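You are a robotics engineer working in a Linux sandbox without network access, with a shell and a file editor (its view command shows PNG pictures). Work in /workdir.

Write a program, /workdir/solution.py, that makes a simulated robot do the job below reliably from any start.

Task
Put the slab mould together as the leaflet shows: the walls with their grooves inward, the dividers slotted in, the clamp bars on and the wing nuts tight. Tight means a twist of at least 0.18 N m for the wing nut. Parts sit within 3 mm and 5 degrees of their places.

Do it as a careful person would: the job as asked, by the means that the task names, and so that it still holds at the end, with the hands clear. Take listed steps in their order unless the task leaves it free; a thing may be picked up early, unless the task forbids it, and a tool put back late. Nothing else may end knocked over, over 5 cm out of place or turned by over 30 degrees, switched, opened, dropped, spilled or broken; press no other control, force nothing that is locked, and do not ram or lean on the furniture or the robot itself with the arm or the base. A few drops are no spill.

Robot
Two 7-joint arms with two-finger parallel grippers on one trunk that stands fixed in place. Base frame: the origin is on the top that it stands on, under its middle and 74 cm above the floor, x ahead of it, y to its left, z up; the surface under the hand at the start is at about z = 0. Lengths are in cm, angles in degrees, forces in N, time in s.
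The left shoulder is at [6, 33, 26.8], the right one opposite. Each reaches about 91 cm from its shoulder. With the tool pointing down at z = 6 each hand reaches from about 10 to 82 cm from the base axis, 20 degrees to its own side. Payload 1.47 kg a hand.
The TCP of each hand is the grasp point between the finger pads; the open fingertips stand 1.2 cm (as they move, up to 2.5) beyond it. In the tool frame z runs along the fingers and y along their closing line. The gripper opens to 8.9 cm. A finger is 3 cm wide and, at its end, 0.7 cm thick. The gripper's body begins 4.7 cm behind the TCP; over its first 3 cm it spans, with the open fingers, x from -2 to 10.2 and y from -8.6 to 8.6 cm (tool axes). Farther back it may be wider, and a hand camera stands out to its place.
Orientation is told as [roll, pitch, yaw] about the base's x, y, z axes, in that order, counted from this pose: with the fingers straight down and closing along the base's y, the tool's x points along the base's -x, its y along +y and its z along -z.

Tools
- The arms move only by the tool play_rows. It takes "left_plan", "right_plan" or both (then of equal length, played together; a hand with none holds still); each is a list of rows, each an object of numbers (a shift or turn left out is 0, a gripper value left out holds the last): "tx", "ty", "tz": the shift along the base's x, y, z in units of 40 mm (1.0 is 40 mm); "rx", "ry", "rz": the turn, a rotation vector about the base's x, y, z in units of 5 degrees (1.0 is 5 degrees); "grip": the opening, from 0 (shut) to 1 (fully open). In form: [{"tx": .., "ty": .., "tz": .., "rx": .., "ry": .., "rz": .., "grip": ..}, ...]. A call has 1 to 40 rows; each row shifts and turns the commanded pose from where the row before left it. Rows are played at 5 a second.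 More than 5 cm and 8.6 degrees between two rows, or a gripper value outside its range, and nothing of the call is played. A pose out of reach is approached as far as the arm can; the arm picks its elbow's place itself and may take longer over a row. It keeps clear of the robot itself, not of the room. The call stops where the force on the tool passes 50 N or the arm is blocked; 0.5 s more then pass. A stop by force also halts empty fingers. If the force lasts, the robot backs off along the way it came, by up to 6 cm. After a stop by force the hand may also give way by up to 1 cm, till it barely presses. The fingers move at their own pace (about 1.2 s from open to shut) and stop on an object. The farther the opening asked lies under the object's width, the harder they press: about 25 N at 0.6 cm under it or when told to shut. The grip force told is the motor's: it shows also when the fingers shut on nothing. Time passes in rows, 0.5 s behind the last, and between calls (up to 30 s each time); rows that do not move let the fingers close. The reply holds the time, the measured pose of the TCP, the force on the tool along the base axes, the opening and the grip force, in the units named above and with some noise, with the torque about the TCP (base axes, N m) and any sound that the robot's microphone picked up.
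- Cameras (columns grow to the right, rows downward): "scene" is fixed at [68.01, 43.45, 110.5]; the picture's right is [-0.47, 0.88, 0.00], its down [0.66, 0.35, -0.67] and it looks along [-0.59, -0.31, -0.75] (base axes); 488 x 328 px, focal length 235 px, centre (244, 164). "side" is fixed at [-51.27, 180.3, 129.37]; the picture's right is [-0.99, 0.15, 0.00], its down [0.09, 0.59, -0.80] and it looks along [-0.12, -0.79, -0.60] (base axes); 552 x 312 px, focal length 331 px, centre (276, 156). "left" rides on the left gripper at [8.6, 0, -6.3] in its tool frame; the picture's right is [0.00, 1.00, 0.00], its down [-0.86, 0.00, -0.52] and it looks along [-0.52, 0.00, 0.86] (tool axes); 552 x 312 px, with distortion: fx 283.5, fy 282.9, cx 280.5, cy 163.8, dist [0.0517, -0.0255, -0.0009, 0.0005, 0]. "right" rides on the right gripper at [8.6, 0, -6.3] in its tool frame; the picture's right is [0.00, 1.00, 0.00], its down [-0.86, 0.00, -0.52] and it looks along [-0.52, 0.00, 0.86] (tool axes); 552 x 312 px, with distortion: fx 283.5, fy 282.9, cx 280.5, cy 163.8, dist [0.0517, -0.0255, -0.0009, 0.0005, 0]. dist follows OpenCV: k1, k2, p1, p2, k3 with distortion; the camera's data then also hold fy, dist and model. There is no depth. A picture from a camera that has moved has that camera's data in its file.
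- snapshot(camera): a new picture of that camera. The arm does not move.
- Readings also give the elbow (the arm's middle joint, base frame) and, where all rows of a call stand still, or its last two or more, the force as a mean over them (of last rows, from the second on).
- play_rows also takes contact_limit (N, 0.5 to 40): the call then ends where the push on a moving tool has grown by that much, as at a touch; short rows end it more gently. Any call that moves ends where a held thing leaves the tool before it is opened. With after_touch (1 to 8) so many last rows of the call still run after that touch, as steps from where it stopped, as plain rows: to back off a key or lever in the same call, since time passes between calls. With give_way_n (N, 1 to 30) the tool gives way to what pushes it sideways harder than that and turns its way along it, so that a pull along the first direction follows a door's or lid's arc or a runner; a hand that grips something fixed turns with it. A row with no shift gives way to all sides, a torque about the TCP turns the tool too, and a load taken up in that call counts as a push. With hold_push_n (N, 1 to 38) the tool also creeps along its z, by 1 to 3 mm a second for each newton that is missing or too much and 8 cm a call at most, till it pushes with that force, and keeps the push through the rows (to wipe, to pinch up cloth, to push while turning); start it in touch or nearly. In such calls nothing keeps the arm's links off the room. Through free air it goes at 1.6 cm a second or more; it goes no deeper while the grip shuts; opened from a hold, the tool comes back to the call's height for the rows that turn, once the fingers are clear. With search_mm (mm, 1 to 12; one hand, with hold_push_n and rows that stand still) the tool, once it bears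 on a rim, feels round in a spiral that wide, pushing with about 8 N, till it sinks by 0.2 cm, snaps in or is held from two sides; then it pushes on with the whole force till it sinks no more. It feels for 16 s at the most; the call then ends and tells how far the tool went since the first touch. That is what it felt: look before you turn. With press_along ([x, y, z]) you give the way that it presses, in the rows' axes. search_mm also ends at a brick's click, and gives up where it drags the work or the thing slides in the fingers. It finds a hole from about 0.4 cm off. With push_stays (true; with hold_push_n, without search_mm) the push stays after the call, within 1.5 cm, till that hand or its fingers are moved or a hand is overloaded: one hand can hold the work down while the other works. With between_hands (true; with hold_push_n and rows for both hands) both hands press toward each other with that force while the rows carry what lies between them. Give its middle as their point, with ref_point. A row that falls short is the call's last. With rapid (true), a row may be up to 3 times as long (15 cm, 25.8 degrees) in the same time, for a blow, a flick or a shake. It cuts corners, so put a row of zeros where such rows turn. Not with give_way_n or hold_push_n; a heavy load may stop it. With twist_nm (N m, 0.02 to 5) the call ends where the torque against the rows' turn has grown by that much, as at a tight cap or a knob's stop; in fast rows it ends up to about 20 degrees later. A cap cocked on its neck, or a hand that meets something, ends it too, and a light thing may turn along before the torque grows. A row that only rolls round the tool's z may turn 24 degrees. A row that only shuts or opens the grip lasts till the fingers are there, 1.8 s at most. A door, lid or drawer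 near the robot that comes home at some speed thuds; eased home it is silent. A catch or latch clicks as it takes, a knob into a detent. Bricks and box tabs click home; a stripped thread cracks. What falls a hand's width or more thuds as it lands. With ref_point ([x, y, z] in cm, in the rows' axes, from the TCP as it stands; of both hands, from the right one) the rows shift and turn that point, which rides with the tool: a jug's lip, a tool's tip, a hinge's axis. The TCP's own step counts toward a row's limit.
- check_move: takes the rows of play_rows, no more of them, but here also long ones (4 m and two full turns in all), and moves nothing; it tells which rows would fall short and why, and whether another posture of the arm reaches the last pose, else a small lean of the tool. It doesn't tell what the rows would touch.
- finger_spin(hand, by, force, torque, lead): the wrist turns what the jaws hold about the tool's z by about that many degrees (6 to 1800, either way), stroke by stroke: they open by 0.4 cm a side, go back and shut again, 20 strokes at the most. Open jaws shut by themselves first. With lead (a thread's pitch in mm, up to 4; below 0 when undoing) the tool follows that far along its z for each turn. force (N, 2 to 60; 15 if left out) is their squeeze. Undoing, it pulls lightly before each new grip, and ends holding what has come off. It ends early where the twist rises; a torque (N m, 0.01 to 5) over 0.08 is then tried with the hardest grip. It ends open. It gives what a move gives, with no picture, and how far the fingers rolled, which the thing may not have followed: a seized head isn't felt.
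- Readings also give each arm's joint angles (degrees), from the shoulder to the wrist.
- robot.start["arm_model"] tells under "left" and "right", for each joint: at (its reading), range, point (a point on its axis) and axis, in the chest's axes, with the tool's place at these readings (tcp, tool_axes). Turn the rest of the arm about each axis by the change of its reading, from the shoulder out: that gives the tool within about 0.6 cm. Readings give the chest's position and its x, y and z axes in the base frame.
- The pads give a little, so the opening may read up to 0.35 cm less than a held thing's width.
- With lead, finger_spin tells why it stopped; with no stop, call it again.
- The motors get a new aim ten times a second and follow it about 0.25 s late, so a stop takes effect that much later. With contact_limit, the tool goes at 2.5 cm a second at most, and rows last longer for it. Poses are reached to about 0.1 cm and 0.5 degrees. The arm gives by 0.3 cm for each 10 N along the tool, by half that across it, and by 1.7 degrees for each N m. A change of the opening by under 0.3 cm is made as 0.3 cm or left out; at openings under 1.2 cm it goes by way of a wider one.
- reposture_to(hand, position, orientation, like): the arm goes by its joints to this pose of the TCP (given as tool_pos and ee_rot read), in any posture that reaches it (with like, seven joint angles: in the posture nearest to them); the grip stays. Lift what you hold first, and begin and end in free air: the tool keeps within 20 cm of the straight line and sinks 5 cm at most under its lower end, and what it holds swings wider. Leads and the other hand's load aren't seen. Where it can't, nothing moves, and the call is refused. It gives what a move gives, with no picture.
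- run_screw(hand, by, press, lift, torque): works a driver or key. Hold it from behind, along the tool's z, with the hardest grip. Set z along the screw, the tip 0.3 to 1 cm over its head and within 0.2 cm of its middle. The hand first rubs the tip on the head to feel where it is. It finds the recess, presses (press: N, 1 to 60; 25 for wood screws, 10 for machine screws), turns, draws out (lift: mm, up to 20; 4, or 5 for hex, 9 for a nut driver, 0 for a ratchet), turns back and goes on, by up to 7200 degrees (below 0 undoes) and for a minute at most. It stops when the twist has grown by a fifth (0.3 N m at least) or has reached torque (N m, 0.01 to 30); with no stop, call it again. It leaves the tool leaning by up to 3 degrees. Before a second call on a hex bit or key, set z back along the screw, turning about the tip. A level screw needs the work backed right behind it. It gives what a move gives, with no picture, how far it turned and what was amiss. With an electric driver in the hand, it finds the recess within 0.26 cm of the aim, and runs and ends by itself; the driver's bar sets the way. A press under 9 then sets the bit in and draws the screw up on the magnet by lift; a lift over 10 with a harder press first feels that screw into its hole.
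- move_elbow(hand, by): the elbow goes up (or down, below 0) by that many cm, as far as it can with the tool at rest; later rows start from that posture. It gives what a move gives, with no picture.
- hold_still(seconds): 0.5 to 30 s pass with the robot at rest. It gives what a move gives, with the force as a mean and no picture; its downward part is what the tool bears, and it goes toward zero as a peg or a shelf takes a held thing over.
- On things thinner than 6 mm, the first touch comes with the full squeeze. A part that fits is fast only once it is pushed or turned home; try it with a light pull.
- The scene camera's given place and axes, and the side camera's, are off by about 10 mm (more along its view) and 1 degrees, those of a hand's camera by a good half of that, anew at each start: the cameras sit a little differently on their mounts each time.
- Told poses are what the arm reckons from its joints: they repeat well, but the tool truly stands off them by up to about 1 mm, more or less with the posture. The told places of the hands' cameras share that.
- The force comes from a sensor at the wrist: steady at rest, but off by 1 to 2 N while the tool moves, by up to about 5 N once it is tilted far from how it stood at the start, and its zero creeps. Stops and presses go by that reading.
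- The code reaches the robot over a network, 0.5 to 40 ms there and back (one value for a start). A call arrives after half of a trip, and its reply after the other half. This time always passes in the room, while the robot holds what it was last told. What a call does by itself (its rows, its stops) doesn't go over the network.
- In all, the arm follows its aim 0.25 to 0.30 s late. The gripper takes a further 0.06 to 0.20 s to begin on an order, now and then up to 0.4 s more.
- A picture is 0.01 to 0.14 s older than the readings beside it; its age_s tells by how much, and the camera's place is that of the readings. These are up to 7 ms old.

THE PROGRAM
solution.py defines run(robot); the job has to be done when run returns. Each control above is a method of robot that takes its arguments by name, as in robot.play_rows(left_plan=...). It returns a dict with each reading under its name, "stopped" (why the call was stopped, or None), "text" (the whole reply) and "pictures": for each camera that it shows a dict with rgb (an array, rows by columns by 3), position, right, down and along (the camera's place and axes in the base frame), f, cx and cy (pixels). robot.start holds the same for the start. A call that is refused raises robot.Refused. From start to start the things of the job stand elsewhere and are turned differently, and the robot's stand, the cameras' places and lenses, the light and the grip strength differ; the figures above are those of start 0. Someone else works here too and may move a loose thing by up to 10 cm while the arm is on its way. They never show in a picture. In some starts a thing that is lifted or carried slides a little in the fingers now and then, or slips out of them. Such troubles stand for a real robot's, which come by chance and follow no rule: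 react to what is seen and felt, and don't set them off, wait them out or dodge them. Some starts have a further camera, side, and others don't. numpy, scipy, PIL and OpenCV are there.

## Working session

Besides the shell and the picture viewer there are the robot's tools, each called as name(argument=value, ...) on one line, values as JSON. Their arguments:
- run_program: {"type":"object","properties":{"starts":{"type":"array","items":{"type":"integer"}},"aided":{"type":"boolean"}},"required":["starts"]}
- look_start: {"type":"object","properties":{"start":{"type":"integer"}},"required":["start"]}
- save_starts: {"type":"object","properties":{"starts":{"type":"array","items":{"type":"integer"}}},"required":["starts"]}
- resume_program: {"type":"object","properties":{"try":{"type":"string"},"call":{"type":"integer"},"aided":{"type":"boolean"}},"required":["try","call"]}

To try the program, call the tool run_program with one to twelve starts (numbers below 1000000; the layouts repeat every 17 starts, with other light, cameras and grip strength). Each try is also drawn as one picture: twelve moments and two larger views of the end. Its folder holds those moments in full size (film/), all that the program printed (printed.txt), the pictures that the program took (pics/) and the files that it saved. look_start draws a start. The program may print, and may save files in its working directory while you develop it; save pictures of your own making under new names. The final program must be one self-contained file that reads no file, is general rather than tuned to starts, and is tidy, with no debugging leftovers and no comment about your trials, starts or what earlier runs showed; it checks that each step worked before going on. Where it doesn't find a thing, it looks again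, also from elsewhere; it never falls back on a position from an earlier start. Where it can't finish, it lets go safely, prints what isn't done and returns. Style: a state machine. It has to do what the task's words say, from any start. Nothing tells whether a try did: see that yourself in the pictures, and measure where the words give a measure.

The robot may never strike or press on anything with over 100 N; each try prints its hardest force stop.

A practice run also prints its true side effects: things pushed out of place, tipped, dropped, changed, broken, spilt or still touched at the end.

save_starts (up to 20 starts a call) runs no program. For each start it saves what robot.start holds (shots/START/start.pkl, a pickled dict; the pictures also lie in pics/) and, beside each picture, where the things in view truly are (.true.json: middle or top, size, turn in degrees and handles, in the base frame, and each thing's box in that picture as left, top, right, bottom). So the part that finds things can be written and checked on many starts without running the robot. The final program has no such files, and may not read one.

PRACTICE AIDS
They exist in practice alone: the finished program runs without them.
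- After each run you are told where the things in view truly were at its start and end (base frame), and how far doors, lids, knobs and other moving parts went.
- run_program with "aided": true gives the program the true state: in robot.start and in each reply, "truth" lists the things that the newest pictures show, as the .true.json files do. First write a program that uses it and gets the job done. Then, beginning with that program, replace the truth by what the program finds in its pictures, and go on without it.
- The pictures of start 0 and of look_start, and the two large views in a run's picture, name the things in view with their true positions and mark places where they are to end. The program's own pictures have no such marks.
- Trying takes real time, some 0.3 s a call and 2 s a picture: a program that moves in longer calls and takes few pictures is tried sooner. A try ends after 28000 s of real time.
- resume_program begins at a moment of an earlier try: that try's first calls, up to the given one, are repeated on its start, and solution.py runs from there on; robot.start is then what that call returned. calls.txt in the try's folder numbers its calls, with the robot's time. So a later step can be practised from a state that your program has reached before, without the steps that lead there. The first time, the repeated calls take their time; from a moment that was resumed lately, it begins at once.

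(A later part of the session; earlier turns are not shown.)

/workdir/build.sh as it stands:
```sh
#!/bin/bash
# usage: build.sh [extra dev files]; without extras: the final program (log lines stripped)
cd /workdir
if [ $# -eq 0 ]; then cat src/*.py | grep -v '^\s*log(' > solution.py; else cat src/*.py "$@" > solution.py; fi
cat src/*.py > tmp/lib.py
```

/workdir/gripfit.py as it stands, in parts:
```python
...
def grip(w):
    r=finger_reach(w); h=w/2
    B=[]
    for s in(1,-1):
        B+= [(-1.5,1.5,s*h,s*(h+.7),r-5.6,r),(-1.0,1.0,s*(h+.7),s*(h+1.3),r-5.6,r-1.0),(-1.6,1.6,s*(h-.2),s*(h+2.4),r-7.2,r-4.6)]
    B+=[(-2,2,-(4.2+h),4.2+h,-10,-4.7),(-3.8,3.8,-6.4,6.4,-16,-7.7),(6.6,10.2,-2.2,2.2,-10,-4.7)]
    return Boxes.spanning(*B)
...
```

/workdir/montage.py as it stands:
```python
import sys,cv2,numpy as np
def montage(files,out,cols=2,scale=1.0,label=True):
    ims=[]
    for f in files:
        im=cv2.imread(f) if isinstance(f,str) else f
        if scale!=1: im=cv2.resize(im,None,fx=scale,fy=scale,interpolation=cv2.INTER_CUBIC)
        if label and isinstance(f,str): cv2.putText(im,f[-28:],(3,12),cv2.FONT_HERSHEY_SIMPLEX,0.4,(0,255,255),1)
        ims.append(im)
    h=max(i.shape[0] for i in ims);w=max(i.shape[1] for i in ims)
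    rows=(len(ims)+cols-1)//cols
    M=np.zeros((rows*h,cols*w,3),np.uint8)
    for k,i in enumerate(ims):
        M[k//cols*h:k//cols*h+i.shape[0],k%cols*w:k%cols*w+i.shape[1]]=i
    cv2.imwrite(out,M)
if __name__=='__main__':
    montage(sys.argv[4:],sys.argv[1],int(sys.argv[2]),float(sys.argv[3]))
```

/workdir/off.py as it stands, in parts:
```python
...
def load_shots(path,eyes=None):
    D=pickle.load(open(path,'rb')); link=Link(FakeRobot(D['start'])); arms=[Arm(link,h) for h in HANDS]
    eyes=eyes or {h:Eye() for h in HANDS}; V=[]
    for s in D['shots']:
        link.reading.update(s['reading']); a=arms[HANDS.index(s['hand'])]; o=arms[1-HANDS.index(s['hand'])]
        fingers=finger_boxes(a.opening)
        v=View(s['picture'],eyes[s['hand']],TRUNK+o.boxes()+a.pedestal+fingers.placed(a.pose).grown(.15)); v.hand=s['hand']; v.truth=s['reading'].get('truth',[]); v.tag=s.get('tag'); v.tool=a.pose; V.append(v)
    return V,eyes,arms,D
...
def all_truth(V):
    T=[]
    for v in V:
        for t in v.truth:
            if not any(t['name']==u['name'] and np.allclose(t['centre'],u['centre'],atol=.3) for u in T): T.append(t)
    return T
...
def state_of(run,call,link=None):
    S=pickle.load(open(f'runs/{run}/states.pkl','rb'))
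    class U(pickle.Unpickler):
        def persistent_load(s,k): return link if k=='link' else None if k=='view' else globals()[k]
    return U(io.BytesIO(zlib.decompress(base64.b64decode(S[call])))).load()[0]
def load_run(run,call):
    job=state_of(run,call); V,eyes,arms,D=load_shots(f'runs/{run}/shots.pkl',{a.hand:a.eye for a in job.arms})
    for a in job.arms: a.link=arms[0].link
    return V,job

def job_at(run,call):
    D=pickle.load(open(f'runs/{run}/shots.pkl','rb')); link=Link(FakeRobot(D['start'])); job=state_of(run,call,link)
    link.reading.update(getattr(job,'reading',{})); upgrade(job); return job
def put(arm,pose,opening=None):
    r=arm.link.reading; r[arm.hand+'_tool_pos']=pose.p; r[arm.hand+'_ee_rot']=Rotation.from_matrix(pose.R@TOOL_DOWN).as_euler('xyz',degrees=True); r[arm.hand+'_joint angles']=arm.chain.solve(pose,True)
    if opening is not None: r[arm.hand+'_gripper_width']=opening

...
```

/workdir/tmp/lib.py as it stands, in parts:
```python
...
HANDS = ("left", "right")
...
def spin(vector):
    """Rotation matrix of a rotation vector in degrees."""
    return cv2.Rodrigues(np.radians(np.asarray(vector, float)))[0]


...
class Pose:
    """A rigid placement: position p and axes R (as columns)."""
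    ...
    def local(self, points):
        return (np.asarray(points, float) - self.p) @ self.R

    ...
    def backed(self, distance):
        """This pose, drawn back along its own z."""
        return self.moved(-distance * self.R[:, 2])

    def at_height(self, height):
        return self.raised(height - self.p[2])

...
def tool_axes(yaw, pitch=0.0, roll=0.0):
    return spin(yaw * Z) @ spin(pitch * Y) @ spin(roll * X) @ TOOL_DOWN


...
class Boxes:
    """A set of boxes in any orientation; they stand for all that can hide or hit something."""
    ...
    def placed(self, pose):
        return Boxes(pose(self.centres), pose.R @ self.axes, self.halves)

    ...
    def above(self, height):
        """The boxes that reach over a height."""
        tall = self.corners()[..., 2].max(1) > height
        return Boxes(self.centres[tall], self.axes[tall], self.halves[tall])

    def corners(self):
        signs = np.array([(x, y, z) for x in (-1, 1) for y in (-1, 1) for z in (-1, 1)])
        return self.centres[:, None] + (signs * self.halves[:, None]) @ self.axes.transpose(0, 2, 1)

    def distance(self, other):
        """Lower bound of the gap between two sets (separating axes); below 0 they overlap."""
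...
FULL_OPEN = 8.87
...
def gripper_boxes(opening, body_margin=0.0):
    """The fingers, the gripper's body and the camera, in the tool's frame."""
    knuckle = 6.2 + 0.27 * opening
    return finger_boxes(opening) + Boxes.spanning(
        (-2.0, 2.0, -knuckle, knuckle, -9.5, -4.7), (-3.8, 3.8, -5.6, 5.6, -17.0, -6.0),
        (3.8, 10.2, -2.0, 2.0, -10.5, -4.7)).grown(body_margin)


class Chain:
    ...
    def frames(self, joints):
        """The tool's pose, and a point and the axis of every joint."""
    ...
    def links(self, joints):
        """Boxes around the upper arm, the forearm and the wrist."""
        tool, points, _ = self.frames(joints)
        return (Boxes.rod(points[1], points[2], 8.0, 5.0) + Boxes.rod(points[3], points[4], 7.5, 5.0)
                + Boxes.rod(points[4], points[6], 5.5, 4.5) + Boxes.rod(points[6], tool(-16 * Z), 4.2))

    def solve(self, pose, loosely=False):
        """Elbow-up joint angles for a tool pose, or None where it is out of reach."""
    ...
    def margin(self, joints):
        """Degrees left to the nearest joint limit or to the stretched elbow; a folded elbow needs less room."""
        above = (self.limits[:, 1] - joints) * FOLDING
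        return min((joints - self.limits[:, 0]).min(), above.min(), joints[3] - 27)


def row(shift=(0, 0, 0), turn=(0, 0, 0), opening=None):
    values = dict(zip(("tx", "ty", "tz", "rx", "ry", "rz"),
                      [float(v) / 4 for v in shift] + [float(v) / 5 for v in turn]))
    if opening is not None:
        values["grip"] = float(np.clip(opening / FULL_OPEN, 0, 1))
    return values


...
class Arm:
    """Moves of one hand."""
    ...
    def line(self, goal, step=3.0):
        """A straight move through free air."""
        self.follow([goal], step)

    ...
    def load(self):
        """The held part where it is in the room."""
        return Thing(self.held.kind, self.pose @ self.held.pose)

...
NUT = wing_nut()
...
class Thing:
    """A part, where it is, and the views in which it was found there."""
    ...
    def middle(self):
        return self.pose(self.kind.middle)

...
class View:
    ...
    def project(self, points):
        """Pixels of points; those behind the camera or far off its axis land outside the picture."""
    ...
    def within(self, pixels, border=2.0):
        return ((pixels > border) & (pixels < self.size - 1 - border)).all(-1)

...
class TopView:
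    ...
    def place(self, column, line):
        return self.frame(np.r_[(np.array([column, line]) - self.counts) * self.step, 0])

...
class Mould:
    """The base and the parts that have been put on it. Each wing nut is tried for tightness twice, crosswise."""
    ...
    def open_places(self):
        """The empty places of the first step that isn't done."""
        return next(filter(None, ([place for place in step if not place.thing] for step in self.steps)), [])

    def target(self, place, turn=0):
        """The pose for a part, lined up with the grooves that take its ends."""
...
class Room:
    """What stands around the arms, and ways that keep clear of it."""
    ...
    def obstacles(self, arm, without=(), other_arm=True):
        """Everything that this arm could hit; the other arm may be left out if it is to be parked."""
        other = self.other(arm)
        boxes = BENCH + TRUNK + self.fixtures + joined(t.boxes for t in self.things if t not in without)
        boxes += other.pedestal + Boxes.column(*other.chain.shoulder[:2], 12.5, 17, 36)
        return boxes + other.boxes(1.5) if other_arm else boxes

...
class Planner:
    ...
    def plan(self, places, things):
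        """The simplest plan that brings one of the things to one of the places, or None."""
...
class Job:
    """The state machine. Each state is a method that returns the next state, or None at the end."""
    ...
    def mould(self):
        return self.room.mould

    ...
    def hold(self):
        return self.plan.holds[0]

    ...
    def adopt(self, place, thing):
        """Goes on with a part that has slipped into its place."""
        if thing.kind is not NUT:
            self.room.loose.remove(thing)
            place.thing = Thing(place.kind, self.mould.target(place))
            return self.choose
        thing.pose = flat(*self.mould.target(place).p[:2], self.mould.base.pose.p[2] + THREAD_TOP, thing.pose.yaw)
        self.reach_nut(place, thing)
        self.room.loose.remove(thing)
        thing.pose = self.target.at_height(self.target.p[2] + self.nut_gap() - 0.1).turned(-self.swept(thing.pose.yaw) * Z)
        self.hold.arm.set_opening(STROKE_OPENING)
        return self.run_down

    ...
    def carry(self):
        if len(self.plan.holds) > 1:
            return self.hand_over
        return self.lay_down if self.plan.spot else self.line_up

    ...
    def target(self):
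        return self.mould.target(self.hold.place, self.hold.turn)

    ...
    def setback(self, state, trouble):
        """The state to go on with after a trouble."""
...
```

```bash
cd /workdir
cat > dry.py <<'P'
"""offline dry run: python dry.py RUN [v]"""
from off import *
import off
run_=sys.argv[1]; verbose=len(sys.argv)>2
S=pickle.load(open(f'runs/{run_}/states.pkl','rb'))
job=job_at(run_,sorted(c for c in S if c>60)[0] if 0 else [c for c in sorted(S) if state_of(run_,c).room.loose][0])
off.log=(lambda *a: print(*a)) if verbose else (lambda *a: None)
off.said=lambda t:''
for a in job.arms: a.link.reading.setdefault('text',''); a.link.reading['text']=''
STATE=['']; ROWS=[0]; WORST={}
def play(self,rows,**o):
    pose=self.pose; op=None
    for r in rows:
        pose=Pose(pose.p+4*np.array([r['tx'],r['ty'],r['tz']]),spin(5*np.array([r['rx'],r['ry'],r['rz']]))@pose.R)
        if 'grip' in r: op=r['grip']*FULL_OPEN
    ROWS[0]+=len(rows)
    j=self.chain.solve(pose,True)
    if j is None or self.chain.margin(j)<0: print('   UNREACHABLE',STATE[0],self.hand,pose.p,j)
    if j is None: return 'blocked'
    if op==0: op=WIDTH[0]
    put(self,pose,op); return None
WIDTH=[0]
Arm.play=play; Arm.reposture=lambda s,g: put(s,g); Arm.straighten=lambda s:None
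Arm.settle=lambda s,g,**k: put(s,g); Arm.twist=lambda s,n: 0 if n==2 else 1
Room.view=lambda s,a: None; off.relocate=lambda *a:True; off.refit=lambda *a,**k:True
Mould.measure=lambda *a,**k: []
Job.measure=lambda *a:None
def feel(self,shift,limit=3.,step=.15):
    shift=np.array(shift,float); s=STATE[0]; touch=False
    if s=='line_up': shift=(job.hold.place.rest[2]-job.foot)*Z; touch=True
    if s=='lay_down': shift=-2.5*Z; touch=True
    if s=='seat' and limit==4.5: shift=(job.hold.place.home-job.foot)*Z; touch=True
    if s in('let_go','run_down'): shift=-1.6*Z; touch=True
    play(self,[row(shift)]); return touch
Arm.feel=feel
def search_near(self):
    kind,pt=self.sought
    if self.plan and self.plan.spot: t=Thing(kind,self.plan.spot); self.room.loose.append(t); self.stray=t; self.plan=None; return self.choose
    print('   LOST',kind.name,pt); return None
Job.search_near=search_near
def search_wide(self): print('   NOT FOUND',self.mould.open_places()[0].kind.name); self.mould.open_places()[0].thing=Thing(self.mould.open_places()[0].kind,self.mould.target(self.mould.open_places()[0])); return self.choose
Job.search_wide=search_wide
_tn=Job.turn_nut
def tn(self,a,s,**k):
    _tn(self,a,s,**k); return STATE[0]=='tighten'
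Job.turn_nut=tn
state=job.choose; t0=time.time(); out=[]
while state:
    STATE[0]=n=state.__name__; t1=time.time()
    if job.plan: WIDTH[0]=job.plan.holds[1 if n=='hand_over' else 0].grip.width if n!='let_go' else 0
    if n=='tighten': WIDTH[0]=.37; job.arms[0].link.reading.update(left_wrist_torque=[0,0,1],right_wrist_torque=[0,0,1])
    if verbose: print('==',n)
    try: state=state()
    except Trouble as t: print('   in',n,job.plan and (job.plan.thing.kind.name,job.plan.thing.middle),end=' '); state=job.setback(state,t)
    if time.time()-t1>12: print('   SLOW',n,round(time.time()-t1))
    if n=='choose' and state and state.__name__=='hover':
        p=job.plan; out.append(p.thing.kind.name[:3]+':'+''.join(h.arm.hand[0] for h in p.holds)+('*' if p.spot else '')+'%.0f'%sum(h.cost for h in p.holds))
    if job.all_setbacks>5: break
print(run_,' '.join(out),'rows',ROWS[0],'cpu',round(time.time()-t0))
P
./build.sh >/dev/null; time python dry.py 022_start0
```

```text
   in hover ('wing nut', array([8.025, 6.272, 0.592])) Setback: no free way was found for the right hand.
   SLOW hover 14
   in choose None Setback: no way was found to fetch a wing nut.
   LOST wing nut [44.745  7.738  0.592]
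022_start0 lon:r0 lon:l0 sho:l0 sho:r1 two:l0 one:l0 one:l0 cla:r0 cla:r0 win:lr1 win:r*7 win:r*10 win:rl0 win:l*1 win:lr1 rows 2905 cpu 77
real	1m17.191s
user	1m17.083s
sys	0m0.040s
```

```bash
cd /workdir; export OMP_NUM_THREADS=1; (ls -d runs/022_* runs/023_* | sed 's#runs/##' | grep -v "start0$"; echo 015_start2) | timeout 570 xargs -P 2 -I{} sh -c 'python dry.py {} > tmp/dry_{}.txt 2>&1'; cat tmp/dry_*.txt
```

```text
   SLOW hover 18
   in lay_down ('wing nut', array([ 3.389, 19.729,  0.718])) Setback: a pose is out of the left hand's reach.
   in lay_down ('wing nut', array([ 3.389, 19.729,  0.718])) Setback: a pose is out of the left hand's reach.
   in lay_down ('wing nut', array([ 3.389, 19.729,  0.718])) Setback: a pose is out of the left hand's reach.
   in lay_down ('wing nut', array([ 3.389, 19.729,  0.718])) Setback: a pose is out of the left hand's reach.
   in lay_down ('wing nut', array([ 3.389, 19.729,  0.718])) Setback: a pose is out of the left hand's reach.
   in lay_down ('wing nut', array([ 3.389, 19.729,  0.718])) Setback: a pose is out of the left hand's reach.
015_start2 lon:r0 lon:r1 sho:l0 sho:l1 two:l0 one:l0 one:r0 cla:r0 cla:r0 win:lr7 win:lr1 win:l*7 win:lr1 win:l*11 rows 2874 cpu 48
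The mould is put together.
022_start1 lon:r0 lon:r0 sho:r0 sho:r0 two:r0 one:r0 one:r3 cla:rlr6 cla:rlr12 win:lr0 win:lr0 win:lr6 win:r*0 win:lr1 rows 4029 cpu 49
The mould is put together.
022_start3 lon:r0 lon:r1 sho:l0 sho:l0 two:l0 one:l0 one:r0 cla:r0 cla:r0 win:lr1 win:lr0 win:l*11 win:rl0 win:l*3 win:rl1 rows 4467 cpu 43
   NOT FOUND wing nut
   in tighten ('wing nut', array([41.417, -4.612,  9.231])) Setback: no hand can turn the wing nut.
   in tighten ('wing nut', array([41.417, -4.612,  9.231])) Setback: no hand can turn the wing nut.
   in tighten ('wing nut', array([41.417, -4.612,  9.231])) Setback: no hand can turn the wing nut.
   in tighten ('wing nut', array([41.417, -4.612,  9.231])) Setback: no hand can turn the wing nut.
   in tighten ('wing nut', array([41.417, -4.612,  9.231])) Setback: no hand can turn the wing nut.
   in tighten ('wing nut', array([41.417, -4.612,  9.231])) Setback: no hand can turn the wing nut.
022_start4 lon:r0 lon:r1 sho:r0 sho:r1 two:l0 one:r1 one:r1 cla:r0 cla:r1 win:rl4 win:lr1 win:r*6 win:rl0 rows 2832 cpu 42
   in choose None Setback: no way was found to fetch a wing nut.
   LOST wing nut [13.975 -4.121  0.533]
022_start5 lon:r0 lon:r1 sho:r0 sho:r1 two:l0 one:r1 one:r1 cla:r0 cla:r1 win:rl4 win:lr1 rows 1911 cpu 23
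   in choose None Setback: no way was found to fetch a wing nut.
   LOST wing nut [14.7   26.577  0.673]
022_start6 lon:r0 lon:r0 sho:l0 sho:l0 two:l0 one:l0 one:r0 cla:r0 cla:r0 win:rl1 win:lr1 win:l*2 win:rl0 rows 2660 cpu 37
   in choose None Setback: no way was found to fetch a long wall.
   LOST long wall [ 35.905 -15.084   3.188]
022_start7 lon:r1 rows 100 cpu 4
   in choose None Setback: no way was found to fetch a wing nut.
   SLOW choose 21
   LOST wing nut [15.078 25.494  0.679]
022_start8 lon:r0 lon:r1 sho:r1 sho:r1 two:l0 one:r1 one:r1 cla:r0 cla:r1 win:rl1 win:lr7 rows 1860 cpu 37
   in choose None Setback: no way was found to fetch a wing nut.
   LOST wing nut [ 9.27  14.067  0.57 ]
023_start10 lon:r0 lon:r1 sho:r0 sho:r1 two:l0 one:r1 one:r1 cla:r0 cla:r1 win:rl1 win:lr10 win:lr9 rows 2478 cpu 29
   SLOW hover 27
   in choose None Setback: no way was found to fetch a wing nut.
   LOST wing nut [ 7.259 -9.873  0.58 ]
023_start11 lon:r0 lon:r3 sho:l0 sho:r1 two:r1 one:r1 one:r1 cla:r0 cla:r1 win:r*5 win:rl1 win:r*5 win:lr2 win:l*3 win:lr1 rows 2876 cpu 84
   in choose None Setback: no way was found to fetch a wing nut.
   LOST wing nut [10.603 -4.301  0.522]
023_start12 lon:r0 lon:r1 sho:r0 sho:r1 two:l0 one:r1 one:r1 cla:r0 cla:r1 win:rl4 win:lr6 win:lr4 rows 2448 cpu 26
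   in choose None Setback: no way was found to fetch a long wall.
   LOST long wall [35.941 45.02   3.364]
023_start13 lon:l1 rows 131 cpu 4
   in choose None Setback: no way was found to fetch a wing nut.
   LOST wing nut [18.807 37.468  0.925]
023_start14 lon:l0 lon:l1 sho:l0 sho:l1 two:l0 one:l0 one:r0 cla:l0 cla:r0 win:lr1 win:lr1 win:lr11 rows 2791 cpu 36
   SLOW hover 21
   in lay_down ('wing nut', array([ 13.309, -11.001,   0.414])) Setback: no free way was found for the left hand.
   in lay_down ('wing nut', array([ 13.309, -11.001,   0.414])) Setback: no free way was found for the left hand.
   in lay_down ('wing nut', array([ 13.309, -11.001,   0.414])) Setback: no free way was found for the left hand.
   in lay_down ('wing nut', array([ 13.309, -11.001,   0.414])) Setback: no free way was found for the left hand.
   in lay_down ('wing nut', array([ 13.309, -11.001,   0.414])) Setback: no free way was found for the left hand.
   in lay_down ('wing nut', array([ 13.309, -11.001,   0.414])) Setback: no free way was found for the left hand.
023_start15 lon:r0 lon:r1 sho:l0 sho:r0 two:l0 one:l0 one:r0 cla:r0 cla:r0 win:lr1 win:lr6 win:l*2 rows 2364 cpu 64
   NOT FOUND one-slot divider
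   in choose None Setback: no way was found to fetch a wing nut.
   SLOW choose 17
   LOST wing nut [  2.619 -17.943   0.624]
023_start16 lon:r1 lon:r8 sho:l1 sho:r1 two:r1 one:r1 cla:r1 cla:r1 win:lr2 win:l*7 win:lr0 rows 2058 cpu 37
The mould is put together.
023_start9 lon:r0 lon:r1 sho:r0 sho:r1 two:l0 one:r0 one:r1 cla:r0 cla:r1 win:lr1 win:lr6 win:lr1 win:l*7 win:lr2 rows 4205 cpu 38
```

```bash
cd /workdir; python - <<'P'
from off import *
for r in sorted(glob.glob('runs/022_*')+glob.glob('runs/023_*'),key=lambda r:int(r.split('start')[1])):
    r=r[5:]; S=pickle.load(open(f'runs/{r}/states.pkl','rb')); job=job_at(r,max(S))
    V,_,_,_=load_shots(f'runs/{r}/shots.pkl'); T=[t for t in all_truth(V) if t['name']=='wing nut']
    out=[]
    for t in T:
        c=np.array(t['centre']); n=[x for x in job.room.loose if x.kind is NUT and np.linalg.norm(x.middle-c)<1.5]
        ds=[np.linalg.norm((c-a.chain.shoulder)[:2]) for a in job.arms]
        b=np.abs(job.mould.base.pose.local(c))[:2].max()-12.3
        out.append('(%.0f,%.0f) L%.0f R%.0f T%.0f M%.0f %s'%(c[0],c[1],*ds,np.hypot(*c[:2]),b,'' if n else 'MISSED'))
    print(r[4:],' | '.join(out))
print([a.chain.shoulder for a in job.arms]); print(job.arms[0].chain.limits); print(job.arms[0].chain.frames(np.array([0,0,0,115,0,65,0.]))[1])
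P
python montage.py tmp/m1.png 2 1.4 shots/6/pics/*scene.png shots/12/pics/*scene.png 2>&1 | tail -1; ls shots/6 shots/6/pics
```

```text
start0 (45,35) L39 R78 T57 M27  | (45,8) L46 R56 T45 M3  | (37,37) L31 R76 T52 M29  | (8,6) L27 R39 T10 M9 
start1 (43,-50) L91 R41 T66 M10  | (27,-38) L75 R22 T47 M12  | (42,2) L48 R51 T43 M26  | (31,-9) L49 R35 T33 M27 
start3 (55,31) L49 R81 T63 M20  | (19,37) L13 R71 T41 M29  | (33,39) L28 R77 T51 M30  | (11,-4) L37 R30 T11 M11 
start4 (35,27) L30 R67 T45 M29  | (8,12) L21 R45 T14 M13  | (19,20) L19 R54 T27 M21  | (1,10) L23 R44 T10 M17 MISSED
start5 (39,26) L34 R67 T47 M27  | (6,13) L20 R46 T14 M15 MISSED | (12,16) L18 R49 T20 M18  | (14,-4) L38 R30 T14 M5 
start6 (32,35) L27 R73 T48 M26  | (15,26) L11 R60 T30 M16  | (15,8) L26 R42 T17 M6  | (12,-7) L41 R27 T14 M8 
start7 (41,4) L46 R51 T42 M25  | (9,2) L31 R35 T9 M23  | (3,-15) L48 R18 T15 M14  | (12,-18) L51 R16 T22 M5 
start8 (6,13) L20 R46 T14 M15  | (22,20) L21 R55 T30 M21  | (32,27) L26 R66 T42 M29  | (15,26) L12 R59 T30 M27 
start9 (7,18) L15 R51 T19 M19  | (23,25) L19 R60 T34 M25  | (16,-7) L41 R28 T18 M5  | (15,-0) L34 R34 T15 M7 
start10 (12,21) L14 R54 T24 M20  | (29,27) L24 R64 T40 M27  | (9,14) L19 R47 T17 M13  | (21,26) L17 R61 T33 M25 
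start11 (10,14) L20 R47 T17 M24  | (8,6) L27 R39 T10 M16  | (7,-10) L43 R23 T12 M13  | (14,-13) L47 R21 T19 M6 
start12 (10,15) L18 R49 T18 M15  | (24,27) L19 R63 T36 M27  | (10,-4) L38 R29 T11 M8  | (9,9) L25 R42 T12 M9 
start13 (19,67) L36 R100 T69 M26  | (23,61) L33 R95 T65 M21  | (21,44) L18 R79 T49 M4  | (3,45) L12 R78 T45 M15 
start14 (39,49) L36 R88 T62 M28  | (19,37) L13 R72 T42 M19  | (32,48) L29 R85 T57 M28  | (11,16) L17 R50 T20 M8 
start15 (43,39) L37 R81 T58 M29  | (6,14) L19 R47 T15 M12  | (18,37) L12 R71 T41 M29  | (13,-11) L45 R23 T17 M6 
start16 (20,5) L31 R40 T20 M24  | (16,-2) L37 R32 T16 M17  | (2,-18) L51 R15 T18 M19  | (11,-18) L51 R16 T21 M11 
[array([ 5.98, 33.  , 26.79]), array([  5.98, -33.  ,  26.79])]
[[-175.  175.]
 [-116.  118.]
 [-175.  175.]
 [  -3.  181.]
 [-175.  175.]
 [ -95.  178.]
 [-175.  175.]]
[[ 5.98  33.    26.79 ]
 [ 5.98  33.    26.79 ]
 [ 5.98  32.997 56.093]
 [11.23  32.996 56.093]
 [45.547 33.006 48.643]
 [45.547 33.006 48.643]
 [53.149 32.996 38.942]]
shots/6:
pics
start.pkl

shots/6/pics:
000_left.json
000_left.png
000_left.true.json
000_right.json
000_right.png
000_right.true.json
000_scene.json
000_scene.png
000_scene.true.json
000_side.json
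000_side.png
000_side.true.json
```

```bash
cd /workdir; python - <<'P'
from off import *
V,_,_,_=load_shots('runs/023_start12/shots.pkl')
ims=[cv2.resize(cv2.imread(f'shots/{n}/pics/000_scene.png'),None,fx=1.5,fy=1.5) for n in (6,12)]
cv2.imwrite('tmp/m1.png',np.hstack(ims))
P
python - <<'P'
import cv2,numpy as np,sys
sys.argv=['x']
from off import *
V,_,_,_=load_shots('/workdir/runs/022_start4/shots.pkl')
sel=[v for v in V if v.within(v.project(np.array([1,10,.5])),5) or v.within(v.project(np.array([10,0,5])),30)]
print(len(sel))
ims=[v.rgb[...,::-1].copy() for v in sel[:6]]
while len(ims)%3: ims.append(ims[0]*0)
cv2.imwrite('/workdir/tmp/m2.png',np.vstack([np.hstack(ims[i:i+3]) for i in range(0,len(ims),3)]))
P
```

```text
8
```

View /workdir/tmp/m1.png

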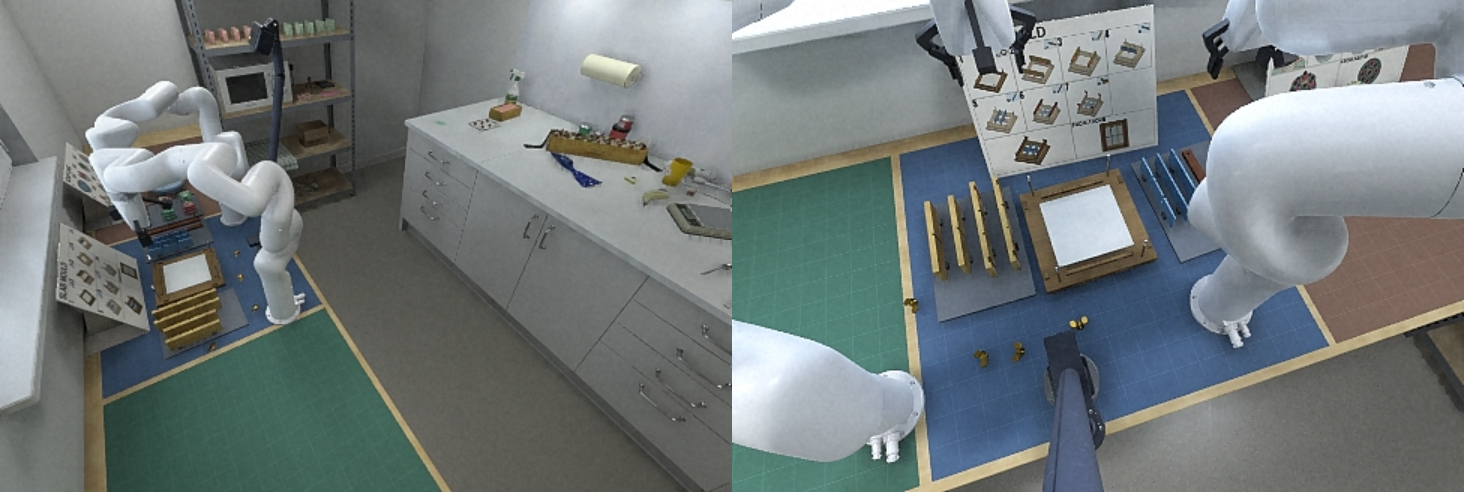

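View /workdir/tmp/m2.png

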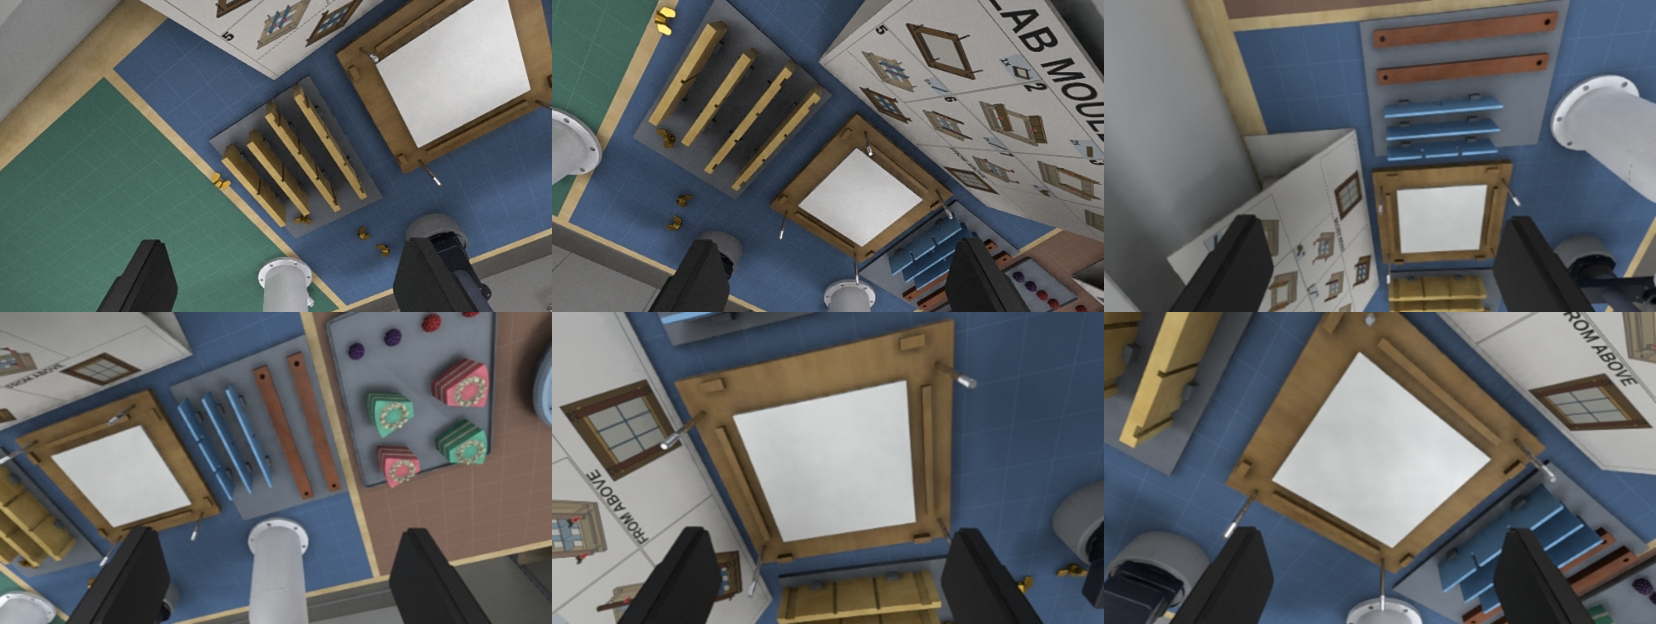

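```bash
cd /workdir; cat > t20.py <<'P'
from off import *
def job_of(n):
    r=glob.glob(f'runs/02[23]_start{n}')[0][5:] if n!=2 else '015_start2'
    S=pickle.load(open(f'runs/{r}/states.pkl','rb')); return job_at(r,[c for c in sorted(S) if state_of(r,c).room.loose][0])
def build(job,steps=5):
    for step in job.mould.steps[:steps]:
        for p in step: p.thing=Thing(p.kind,job.mould.target(p))
    kinds={p.kind for s in job.mould.steps[:steps] for p in s}
    job.room.loose=[t for t in job.room.loose if t.kind not in kinds]
if __name__=='__main__':
  for n,at in ((0,(44.7,7.7)),(5,(14,-4)),(6,(14.7,26.6)),(8,(15,25.5)),(10,(9.3,14)),(11,(7.3,-9.9)),(12,(10.6,-4.3)),(14,(18.8,37.4)),(16,(2.6,-18)),(7,(9,2)),(7,(12,-18)),(13,(3,45)),(13,(21,44))):
    job=job_of(n); build(job); room=job.room
    nut=min((t for t in room.loose if t.kind is NUT),key=lambda t:np.linalg.norm(t.middle[:2]-at))
    print('layout',n,nut.middle,'yaw',round(nut.pose.yaw))
    for arm in job.arms:
        obs=room.obstacles(arm,[nut],False); line=[]
        for pitch in (-36,-24,-12,0,12,24,36,48,58):
            best=(-99,); cnt=0
            for yaw in range(0,360,15):
                R=tool_axes(yaw,pitch); tip=Pose(nut.middle,R).at_height(nut.middle[2]-.45+1.5*abs(R[2,0])); pose=tip.backed(2.5)
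                j=arm.chain.solve(pose,True)
                if j is None: continue
                h=gripper_boxes(3.2).placed(pose); a=h.distance(room.obstacles(arm,[nut],False).above(1.0)); b=h.distance(arm.pedestal); c=arm.chain.links(j).distance(obs)+1; m=arm.chain.margin(j)
                s=min(a,b,c,m/5); best=max(best,(s,'hpl m'[int(np.argmin([a,b,c,99,m/5]))])); cnt+=s>1
            line.append('%d:%s'%(pitch,'-' if best[0]<-50 else '%.1f%s(%d)'%(*best,cnt)))
        print('   ',arm.hand[0],' '.join(line))
P
python t20.py
```

```text
layout 0 [44.745  7.738  0.592] yaw -144
    l -36:-0.3h(0) -24:0.0h(0) -12:-0.3h(0) 0:0.1h(0) 12:0.4h(0) 24:0.0h(0) 36:0.5h(0) 48:0.5h(0) 58:0.5h(0)
    r -36:-0.3h(0) -24:0.0h(0) -12:-0.3h(0) 0:0.4h(0) 12:0.4h(0) 24:0.0h(0) 36:0.5h(0) 48:0.5h(0) 58:0.1h(0)
layout 5 [13.975 -4.121  0.533] yaw -78
    l -36:1.3h(1) -24:0.3h(0) -12:0.8h(0) 0:0.7h(0) 12:0.8h(0) 24:0.4h(0) 36:1.3h(1) 48:1.3h(1) 58:0.5m(0)
    r -36:1.3h(2) -24:1.3h(1) -12:0.8h(0) 0:0.7h(0) 12:0.8h(0) 24:1.3h(1) 36:1.3h(1) 48:0.9h(0) 58:-0.1m(0)
layout 6 [14.7   26.577  0.673] yaw 67
    l -36:2.3p(8) -24:2.2p(4) -12:-6.0m(0) 0:- 12:-6.0m(0) 24:-0.7p(0) 36:0.4p(0) 48:0.6p(0) 58:-0.1m(0)
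    r -36:1.2l(3) -24:-1.5l(0) -12:-4.8l(0) 0:-8.4l(0) 12:-4.8l(0) 24:-1.7h(0) 36:-0.6h(0) 48:-0.3h(0) 58:1.2h(3)
layout 8 [15.078 25.494  0.679] yaw 45
    l -36:2.7h(7) -24:2.3h(6) -12:-4.6m(0) 0:- 12:-4.6m(0) 24:0.1m(0) 36:1.5p(1) 48:0.8m(0) 58:-0.0m(0)
    r -36:1.1l(1) -24:-0.9l(0) -12:-4.2l(0) 0:-7.8l(0) 12:-4.2l(0) 24:-0.9l(0) 36:-0.6h(0) 48:0.5h(0) 58:1.1h(1)
layout 10 [ 9.27  14.067  0.57 ] yaw -149
    l -36:2.9h(8) -24:2.8h(7) -12:2.7h(5) 0:-2.5m(0) 12:2.7h(5) 24:2.8h(5) 36:2.4m(6) 48:1.9m(7) 58:0.8m(0)
    r -36:2.9h(5) -24:2.7l(3) -12:0.7l(0) 0:-1.5l(0) 12:0.7l(0) 24:1.9l(3) 36:2.9h(5) 48:3.0h(6) 58:2.5h(3)
layout 11 [ 7.259 -9.873  0.58 ] yaw -47
    l -36:1.6h(1) -24:1.5h(1) -12:0.3l(0) 0:-2.1l(0) 12:0.2l(0) 24:2.0h(3) 36:2.6h(4) 48:1.5h(1) 58:1.5h(1)
    r -36:1.6h(1) -24:2.2p(2) -12:1.3m(2) 0:0.9l(0) 12:1.4h(1) 24:2.0h(3) 36:2.1h(4) 48:1.5h(1) 58:1.1m(1)
layout 12 [10.603 -4.301  0.522] yaw 95
    l -36:-0.3h(0) -24:0.7h(0) -12:0.7h(0) 0:0.4l(0) 12:1.1h(1) 24:0.2h(0) 36:-0.1h(0) 48:-0.2h(0) 58:0.1h(0)
    r -36:1.0h(0) -24:0.7h(0) -12:0.7h(0) 0:1.2h(1) 12:1.1h(1) 24:0.7h(0) 36:1.0h(0) 48:0.6l(0) 58:-0.6m(0)
layout 14 [18.807 37.468  0.925] yaw -119
    l -36:3.2p(7) -24:2.8p(8) -12:-2.0m(0) 0:-11.8m(0) 12:-2.0m(0) 24:2.1p(2) 36:2.5m(7) 48:1.2m(3) 58:0.2m(0)
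    r -36:0.1l(0) -24:0.1l(0) -12:-4.1l(0) 0:-8.3l(0) 12:-4.1l(0) 24:-0.1h(0) 36:-0.9h(0) 48:0.7h(0) 58:1.6h(2)
layout 16 [  2.619 -17.943   0.624] yaw -131
    l -36:0.3l(0) -24:-2.3l(0) -12:-3.7l(0) 0:-5.3l(0) 12:-3.7l(0) 24:-2.3l(0) 36:0.2h(0) 48:0.7l(0) 58:1.3h(2)
    r -36:3.6p(7) -24:3.3h(4) -12:0.2m(0) 0:-8.2m(0) 12:-0.1m(0) 24:3.3p(4) 36:3.1p(7) 48:1.5m(6) 58:0.4m(0)
layout 7 [9.296 1.73  0.588] yaw -43
    l -36:2.4h(8) -24:2.3h(6) -12:2.2h(3) 0:-0.4l(0) 12:-0.8h(0) 24:0.2h(0) 36:0.7h(0) 48:2.7h(8) 58:2.5m(7)
    r -36:2.4h(8) -24:2.3h(6) -12:2.0l(3) 0:-0.7l(0) 12:-0.8h(0) 24:0.2h(0) 36:0.6h(0) 48:2.7h(7) 58:2.9h(7)
layout 7 [ 12.404 -18.15    0.521] yaw -18
    l -36:2.2l(2) -24:1.7h(3) -12:-0.7l(0) 0:-3.8l(0) 12:-0.7l(0) 24:0.3h(0) 36:2.1h(4) 48:3.3h(4) 58:3.3m(4)
    r -36:3.3h(6) -24:3.0h(7) -12:1.4m(3) 0:-7.0m(0) 12:1.0m(1) 24:2.6l(3) 36:2.0p(2) 48:1.6m(2) 58:0.3m(0)
layout 13 [ 2.682 45.01   0.446] yaw -163
    l -36:4.4p(11) -24:4.2m(7) -12:-3.6m(0) 0:- 12:-3.6m(0) 24:0.5p(0) 36:2.1m(4) 48:0.9m(0) 58:0.0m(0)
    r -36:-8.2l(0) -24:-11.2l(0) -12:- 0:- 12:- 24:-11.2l(0) 36:-8.2l(0) 48:-6.7l(0) 58:-5.4l(0)
layout 13 [20.714 44.237  1.376] yaw 31
    l -36:2.7h(5) -24:2.6h(6) -12:2.5m(3) 0:-3.3m(0) 12:1.0h(0) 24:2.6h(4) 36:2.2h(5) 48:2.0m(5) 58:0.9m(0)
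    r -36:-2.6h(0) -24:-3.3l(0) -12:- 0:- 12:- 24:-3.3l(0) 36:-1.8h(0) 48:-3.3h(0) 58:-3.5h(0)
```

```bash
cd /workdir; cat > t21.py <<'P'
from t20 import *
for n,at in ((0,(44.7,7.7)),(5,(14,-4)),(12,(10.6,-4.3))):
    job=job_of(n); build(job); room=job.room
    nut=min((t for t in room.loose if t.kind is NUT),key=lambda t:np.linalg.norm(t.middle[:2]-at))
    print('layout',n,nut.middle,'leaflet',job.bench.p,job.bench.yaw)
    obs=room.obstacles(job.arms[0],[nut],False).above(1.0)
    for pitch in (0,24):
      for yaw in range(0,360,30):
        R=tool_axes(yaw,pitch); tip=Pose(nut.middle,R).at_height(nut.middle[2]-.45+1.5*abs(R[2,0])); pose=tip.backed(2.5)
        h=gripper_boxes(3.2).placed(pose)
        one=lambda B,i: Boxes(B.centres[i],B.axes[i],B.halves[i])
        d=min((one(h,i).distance(one(obs,k)),i,k) for i in range(9) for k in range(len(obs.centres)))
        print('  ',pitch,yaw,'%.1f'%d[0],'hand',d[1],obs.centres[d[2]].round(0),obs.halves[d[2]].round(1),end=' ;' if yaw%60==0 else '\n')
P
python t21.py
```

```text
layout 0 [44.745  7.738  0.592] leaflet [28.971 -4.352  0.   ] -90.00000000000003
   0 0 -1.2 hand 8 [38.  7.  6.] [0.3 0.3 3.7] ;   0 30 -0.8 hand 8 [38. -4.  8.] [12.2  1.1  0.6]
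   0 60 -0.8 hand 8 [38. -4.  8.] [12.2  1.1  0.6] ;   0 90 -0.8 hand 6 [38. -4.  8.] [12.2  1.1  0.6]
   0 120 -0.8 hand 6 [38. -4.  8.] [12.2  1.1  0.6] ;   0 150 -2.1 hand 8 [59. -2. 12.] [22.5  4.  15. ]
   0 180 -2.4 hand 8 [59. -2. 12.] [22.5  4.  15. ] ;   0 210 -2.1 hand 8 [59. -2. 12.] [22.5  4.  15. ]
   0 240 0.1 hand 7 [38.  7.  6.] [0.3 0.3 3.7] ;   0 270 -0.8 hand 6 [38. -4.  8.] [12.2  1.1  0.6]
   0 300 -0.8 hand 6 [38. -4.  8.] [12.2  1.1  0.6] ;   0 330 0.4 hand 6 [29.  5.  4.] [10.8  0.6  2.5]
   24 0 0.4 hand 7 [59. -2. 12.] [22.5  4.  15. ] ;   24 30 -1.3 hand 7 [59. -2. 12.] [22.5  4.  15. ]
   24 60 -1.2 hand 6 [59. -2. 12.] [22.5  4.  15. ] ;   24 90 0.0 hand 6 [59. -2. 12.] [22.5  4.  15. ]
   24 120 -1.2 hand 6 [38. -4.  8.] [12.2  1.1  0.6] ;   24 150 -1.7 hand 7 [38.  7.  6.] [0.3 0.3 3.7]
   24 180 -1.4 hand 7 [38.  7.  6.] [0.3 0.3 3.7] ;   24 210 -1.8 hand 7 [38.  7.  6.] [0.3 0.3 3.7]
   24 240 -1.9 hand 6 [38.  7.  6.] [0.3 0.3 3.7] ;   24 270 -1.3 hand 6 [38. -4.  8.] [12.2  1.1  0.6]
   24 300 -1.2 hand 6 [59. -2. 12.] [22.5  4.  15. ] ;   24 330 -1.3 hand 7 [59. -2. 12.] [22.5  4.  15. ]
layout 5 [13.975 -4.121  0.533] leaflet [ 31.861 -13.881   0.   ] -87.00000000000003
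   0 0 -1.2 hand 8 [ 0.  0. 10.] [5.  2.9 5.5] ;   0 30 0.4 hand 7 [31. -5.  8.] [12.2  1.1  0.6]
   0 60 -0.9 hand 6 [31. -5.  8.] [12.2  1.1  0.6] ;   0 90 -0.9 hand 6 [20. -5.  6.] [0.3 0.3 3.7]
   0 120 0.0 hand 7 [20. -5.  6.] [0.3 0.3 3.7] ;   0 150 -0.9 hand 8 [31. -5.  8.] [12.2  1.1  0.6]
   0 180 -1.2 hand 8 [20. -5.  6.] [0.3 0.3 3.7] ;   0 210 0.4 hand 7 [31. -5.  8.] [12.2  1.1  0.6]
   0 240 -0.9 hand 6 [31. -5.  8.] [12.2  1.1  0.6] ;   0 270 -0.9 hand 6 [20. -5.  6.] [0.3 0.3 3.7]
   0 300 0.0 hand 7 [20. -5.  6.] [0.3 0.3 3.7] ;   0 330 -0.9 hand 8 [ 0.  0. 10.] [5.  2.9 5.5]
   24 0 -1.7 hand 7 [20. -5.  6.] [0.3 0.3 3.7] ;   24 30 -1.7 hand 6 [31. -5.  8.] [12.2  1.1  0.6]
   24 60 -1.3 hand 6 [20. -5.  6.] [0.3 0.3 3.7] ;   24 90 0.9 hand 5 [31. -5.  8.] [12.2  1.1  0.6]
   24 120 -1.3 hand 7 [ 0.  0. 10.] [5.  2.9 5.5] ;   24 150 -2.4 hand 7 [ 0.  0. 10.] [5.  2.9 5.5]
   24 180 -1.8 hand 7 [ 0.  0. 10.] [5.  2.9 5.5] ;   24 210 -0.4 hand 6 [ 0.  0. 10.] [5.  2.9 5.5]
   24 240 1.3 hand 6 [ 0.  0. 10.] [5.  2.9 5.5] ;   24 270 -0.5 hand 6 [31. -5.  8.] [12.2  1.1  0.6]
   24 300 -2.0 hand 6 [20. -5.  6.] [0.3 0.3 3.7] ;   24 330 -2.1 hand 7 [20. -5.  6.] [0.3 0.3 3.7]
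layout 12 [10.603 -4.301  0.522] leaflet [ 31.406 -11.542   0.   ] -92.99999999999999
   0 0 -2.8 hand 8 [ 0.  0. 10.] [5.  2.9 5.5] ;   0 30 -0.5 hand 7 [ 0.  0. 10.] [5.  2.9 5.5]
   0 60 -1.5 hand 6 [ 0.  0. 10.] [5.  2.9 5.5] ;   0 90 -1.2 hand 6 [ 0.  0. 10.] [5.  2.9 5.5]
   0 120 0.2 hand 7 [ 0.  0. 10.] [5.  2.9 5.5] ;   0 150 1.0 hand 8 [ 22. -12.   4.] [10.8  0.6  2.5]
   0 180 -0.9 hand 8 [20. -3.  6.] [0.3 0.3 3.7] ;   0 210 -0.5 hand 7 [ 0.  0. 10.] [5.  2.9 5.5]
   0 240 -1.5 hand 6 [ 0.  0. 10.] [5.  2.9 5.5] ;   0 270 -1.2 hand 6 [ 0.  0. 10.] [5.  2.9 5.5]
   0 300 -0.7 hand 8 [ 0.  0. 10.] [5.  2.9 5.5] ;   0 330 -4.2 hand 8 [ 0.  0. 10.] [5.  2.9 5.5]
   24 0 -0.8 hand 8 [ 0.  0. 10.] [5.  2.9 5.5] ;   24 30 -0.4 hand 7 [31. -3.  8.] [12.2  1.1  0.6]
   24 60 -0.9 hand 6 [31. -3.  8.] [12.2  1.1  0.6] ;   24 90 -1.5 hand 6 [ 0.  0. 10.] [5.  2.9 5.5]
   24 120 -4.3 hand 7 [ 0.  0. 10.] [5.  2.9 5.5] ;   24 150 -5.0 hand 7 [ 0.  0. 10.] [5.  2.9 5.5]
   24 180 -4.9 hand 7 [ 0.  0. 10.] [5.  2.9 5.5] ;   24 210 -3.0 hand 6 [ 0.  0. 10.] [5.  2.9 5.5]
   24 240 -1.5 hand 6 [ 0.  0. 10.] [5.  2.9 5.5] ;   24 270 1.2 hand 7 [ 0.  0. 10.] [5.  2.9 5.5]
   24 300 -0.1 hand 6 [31. -3.  8.] [12.2  1.1  0.6] ;   24 330 -1.2 hand 7 [31. -3.  8.] [12.2  1.1  0.6]
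```

```bash
cd /workdir; cat > t22.py <<'P'
from off import *
run='019_start2'
job=job_at(run,1183)
V,eyes,arms,D=load_shots(f'runs/{run}/shots.pkl',{a.hand:a.eye for a in job.arms})
ims=[]
for v,s in zip(V,D['shots']):
    if v.tag!='hand_over': continue
    arms[0].link.reading.update(s['reading']); o=arms[1-HANDS.index(v.hand)]
    im=cv2.resize(((v.rgb[...,::-1]/255.)**.6*255).astype(np.uint8),None,fx=1.5,fy=1.5,interpolation=cv2.INTER_CUBIC)
    for c in gripper_boxes(o.opening).placed(o.pose).corners():
        P=v.project(c)*1.5
        for i in range(8):
            for b in (1,2,4):
                if not i&b and P[[i,i|b]].min()>-1400: cv2.line(im,tuple(P[i].astype(int)),tuple(P[i|b].astype(int)),(0,255,0),1)
    ims.append(im)
print(len(ims)); cv2.imwrite('tmp/m1.png',np.vstack([np.hstack(ims[i:i+2]) for i in (0,2)]))
P
python t22.py
```

```text
8
```

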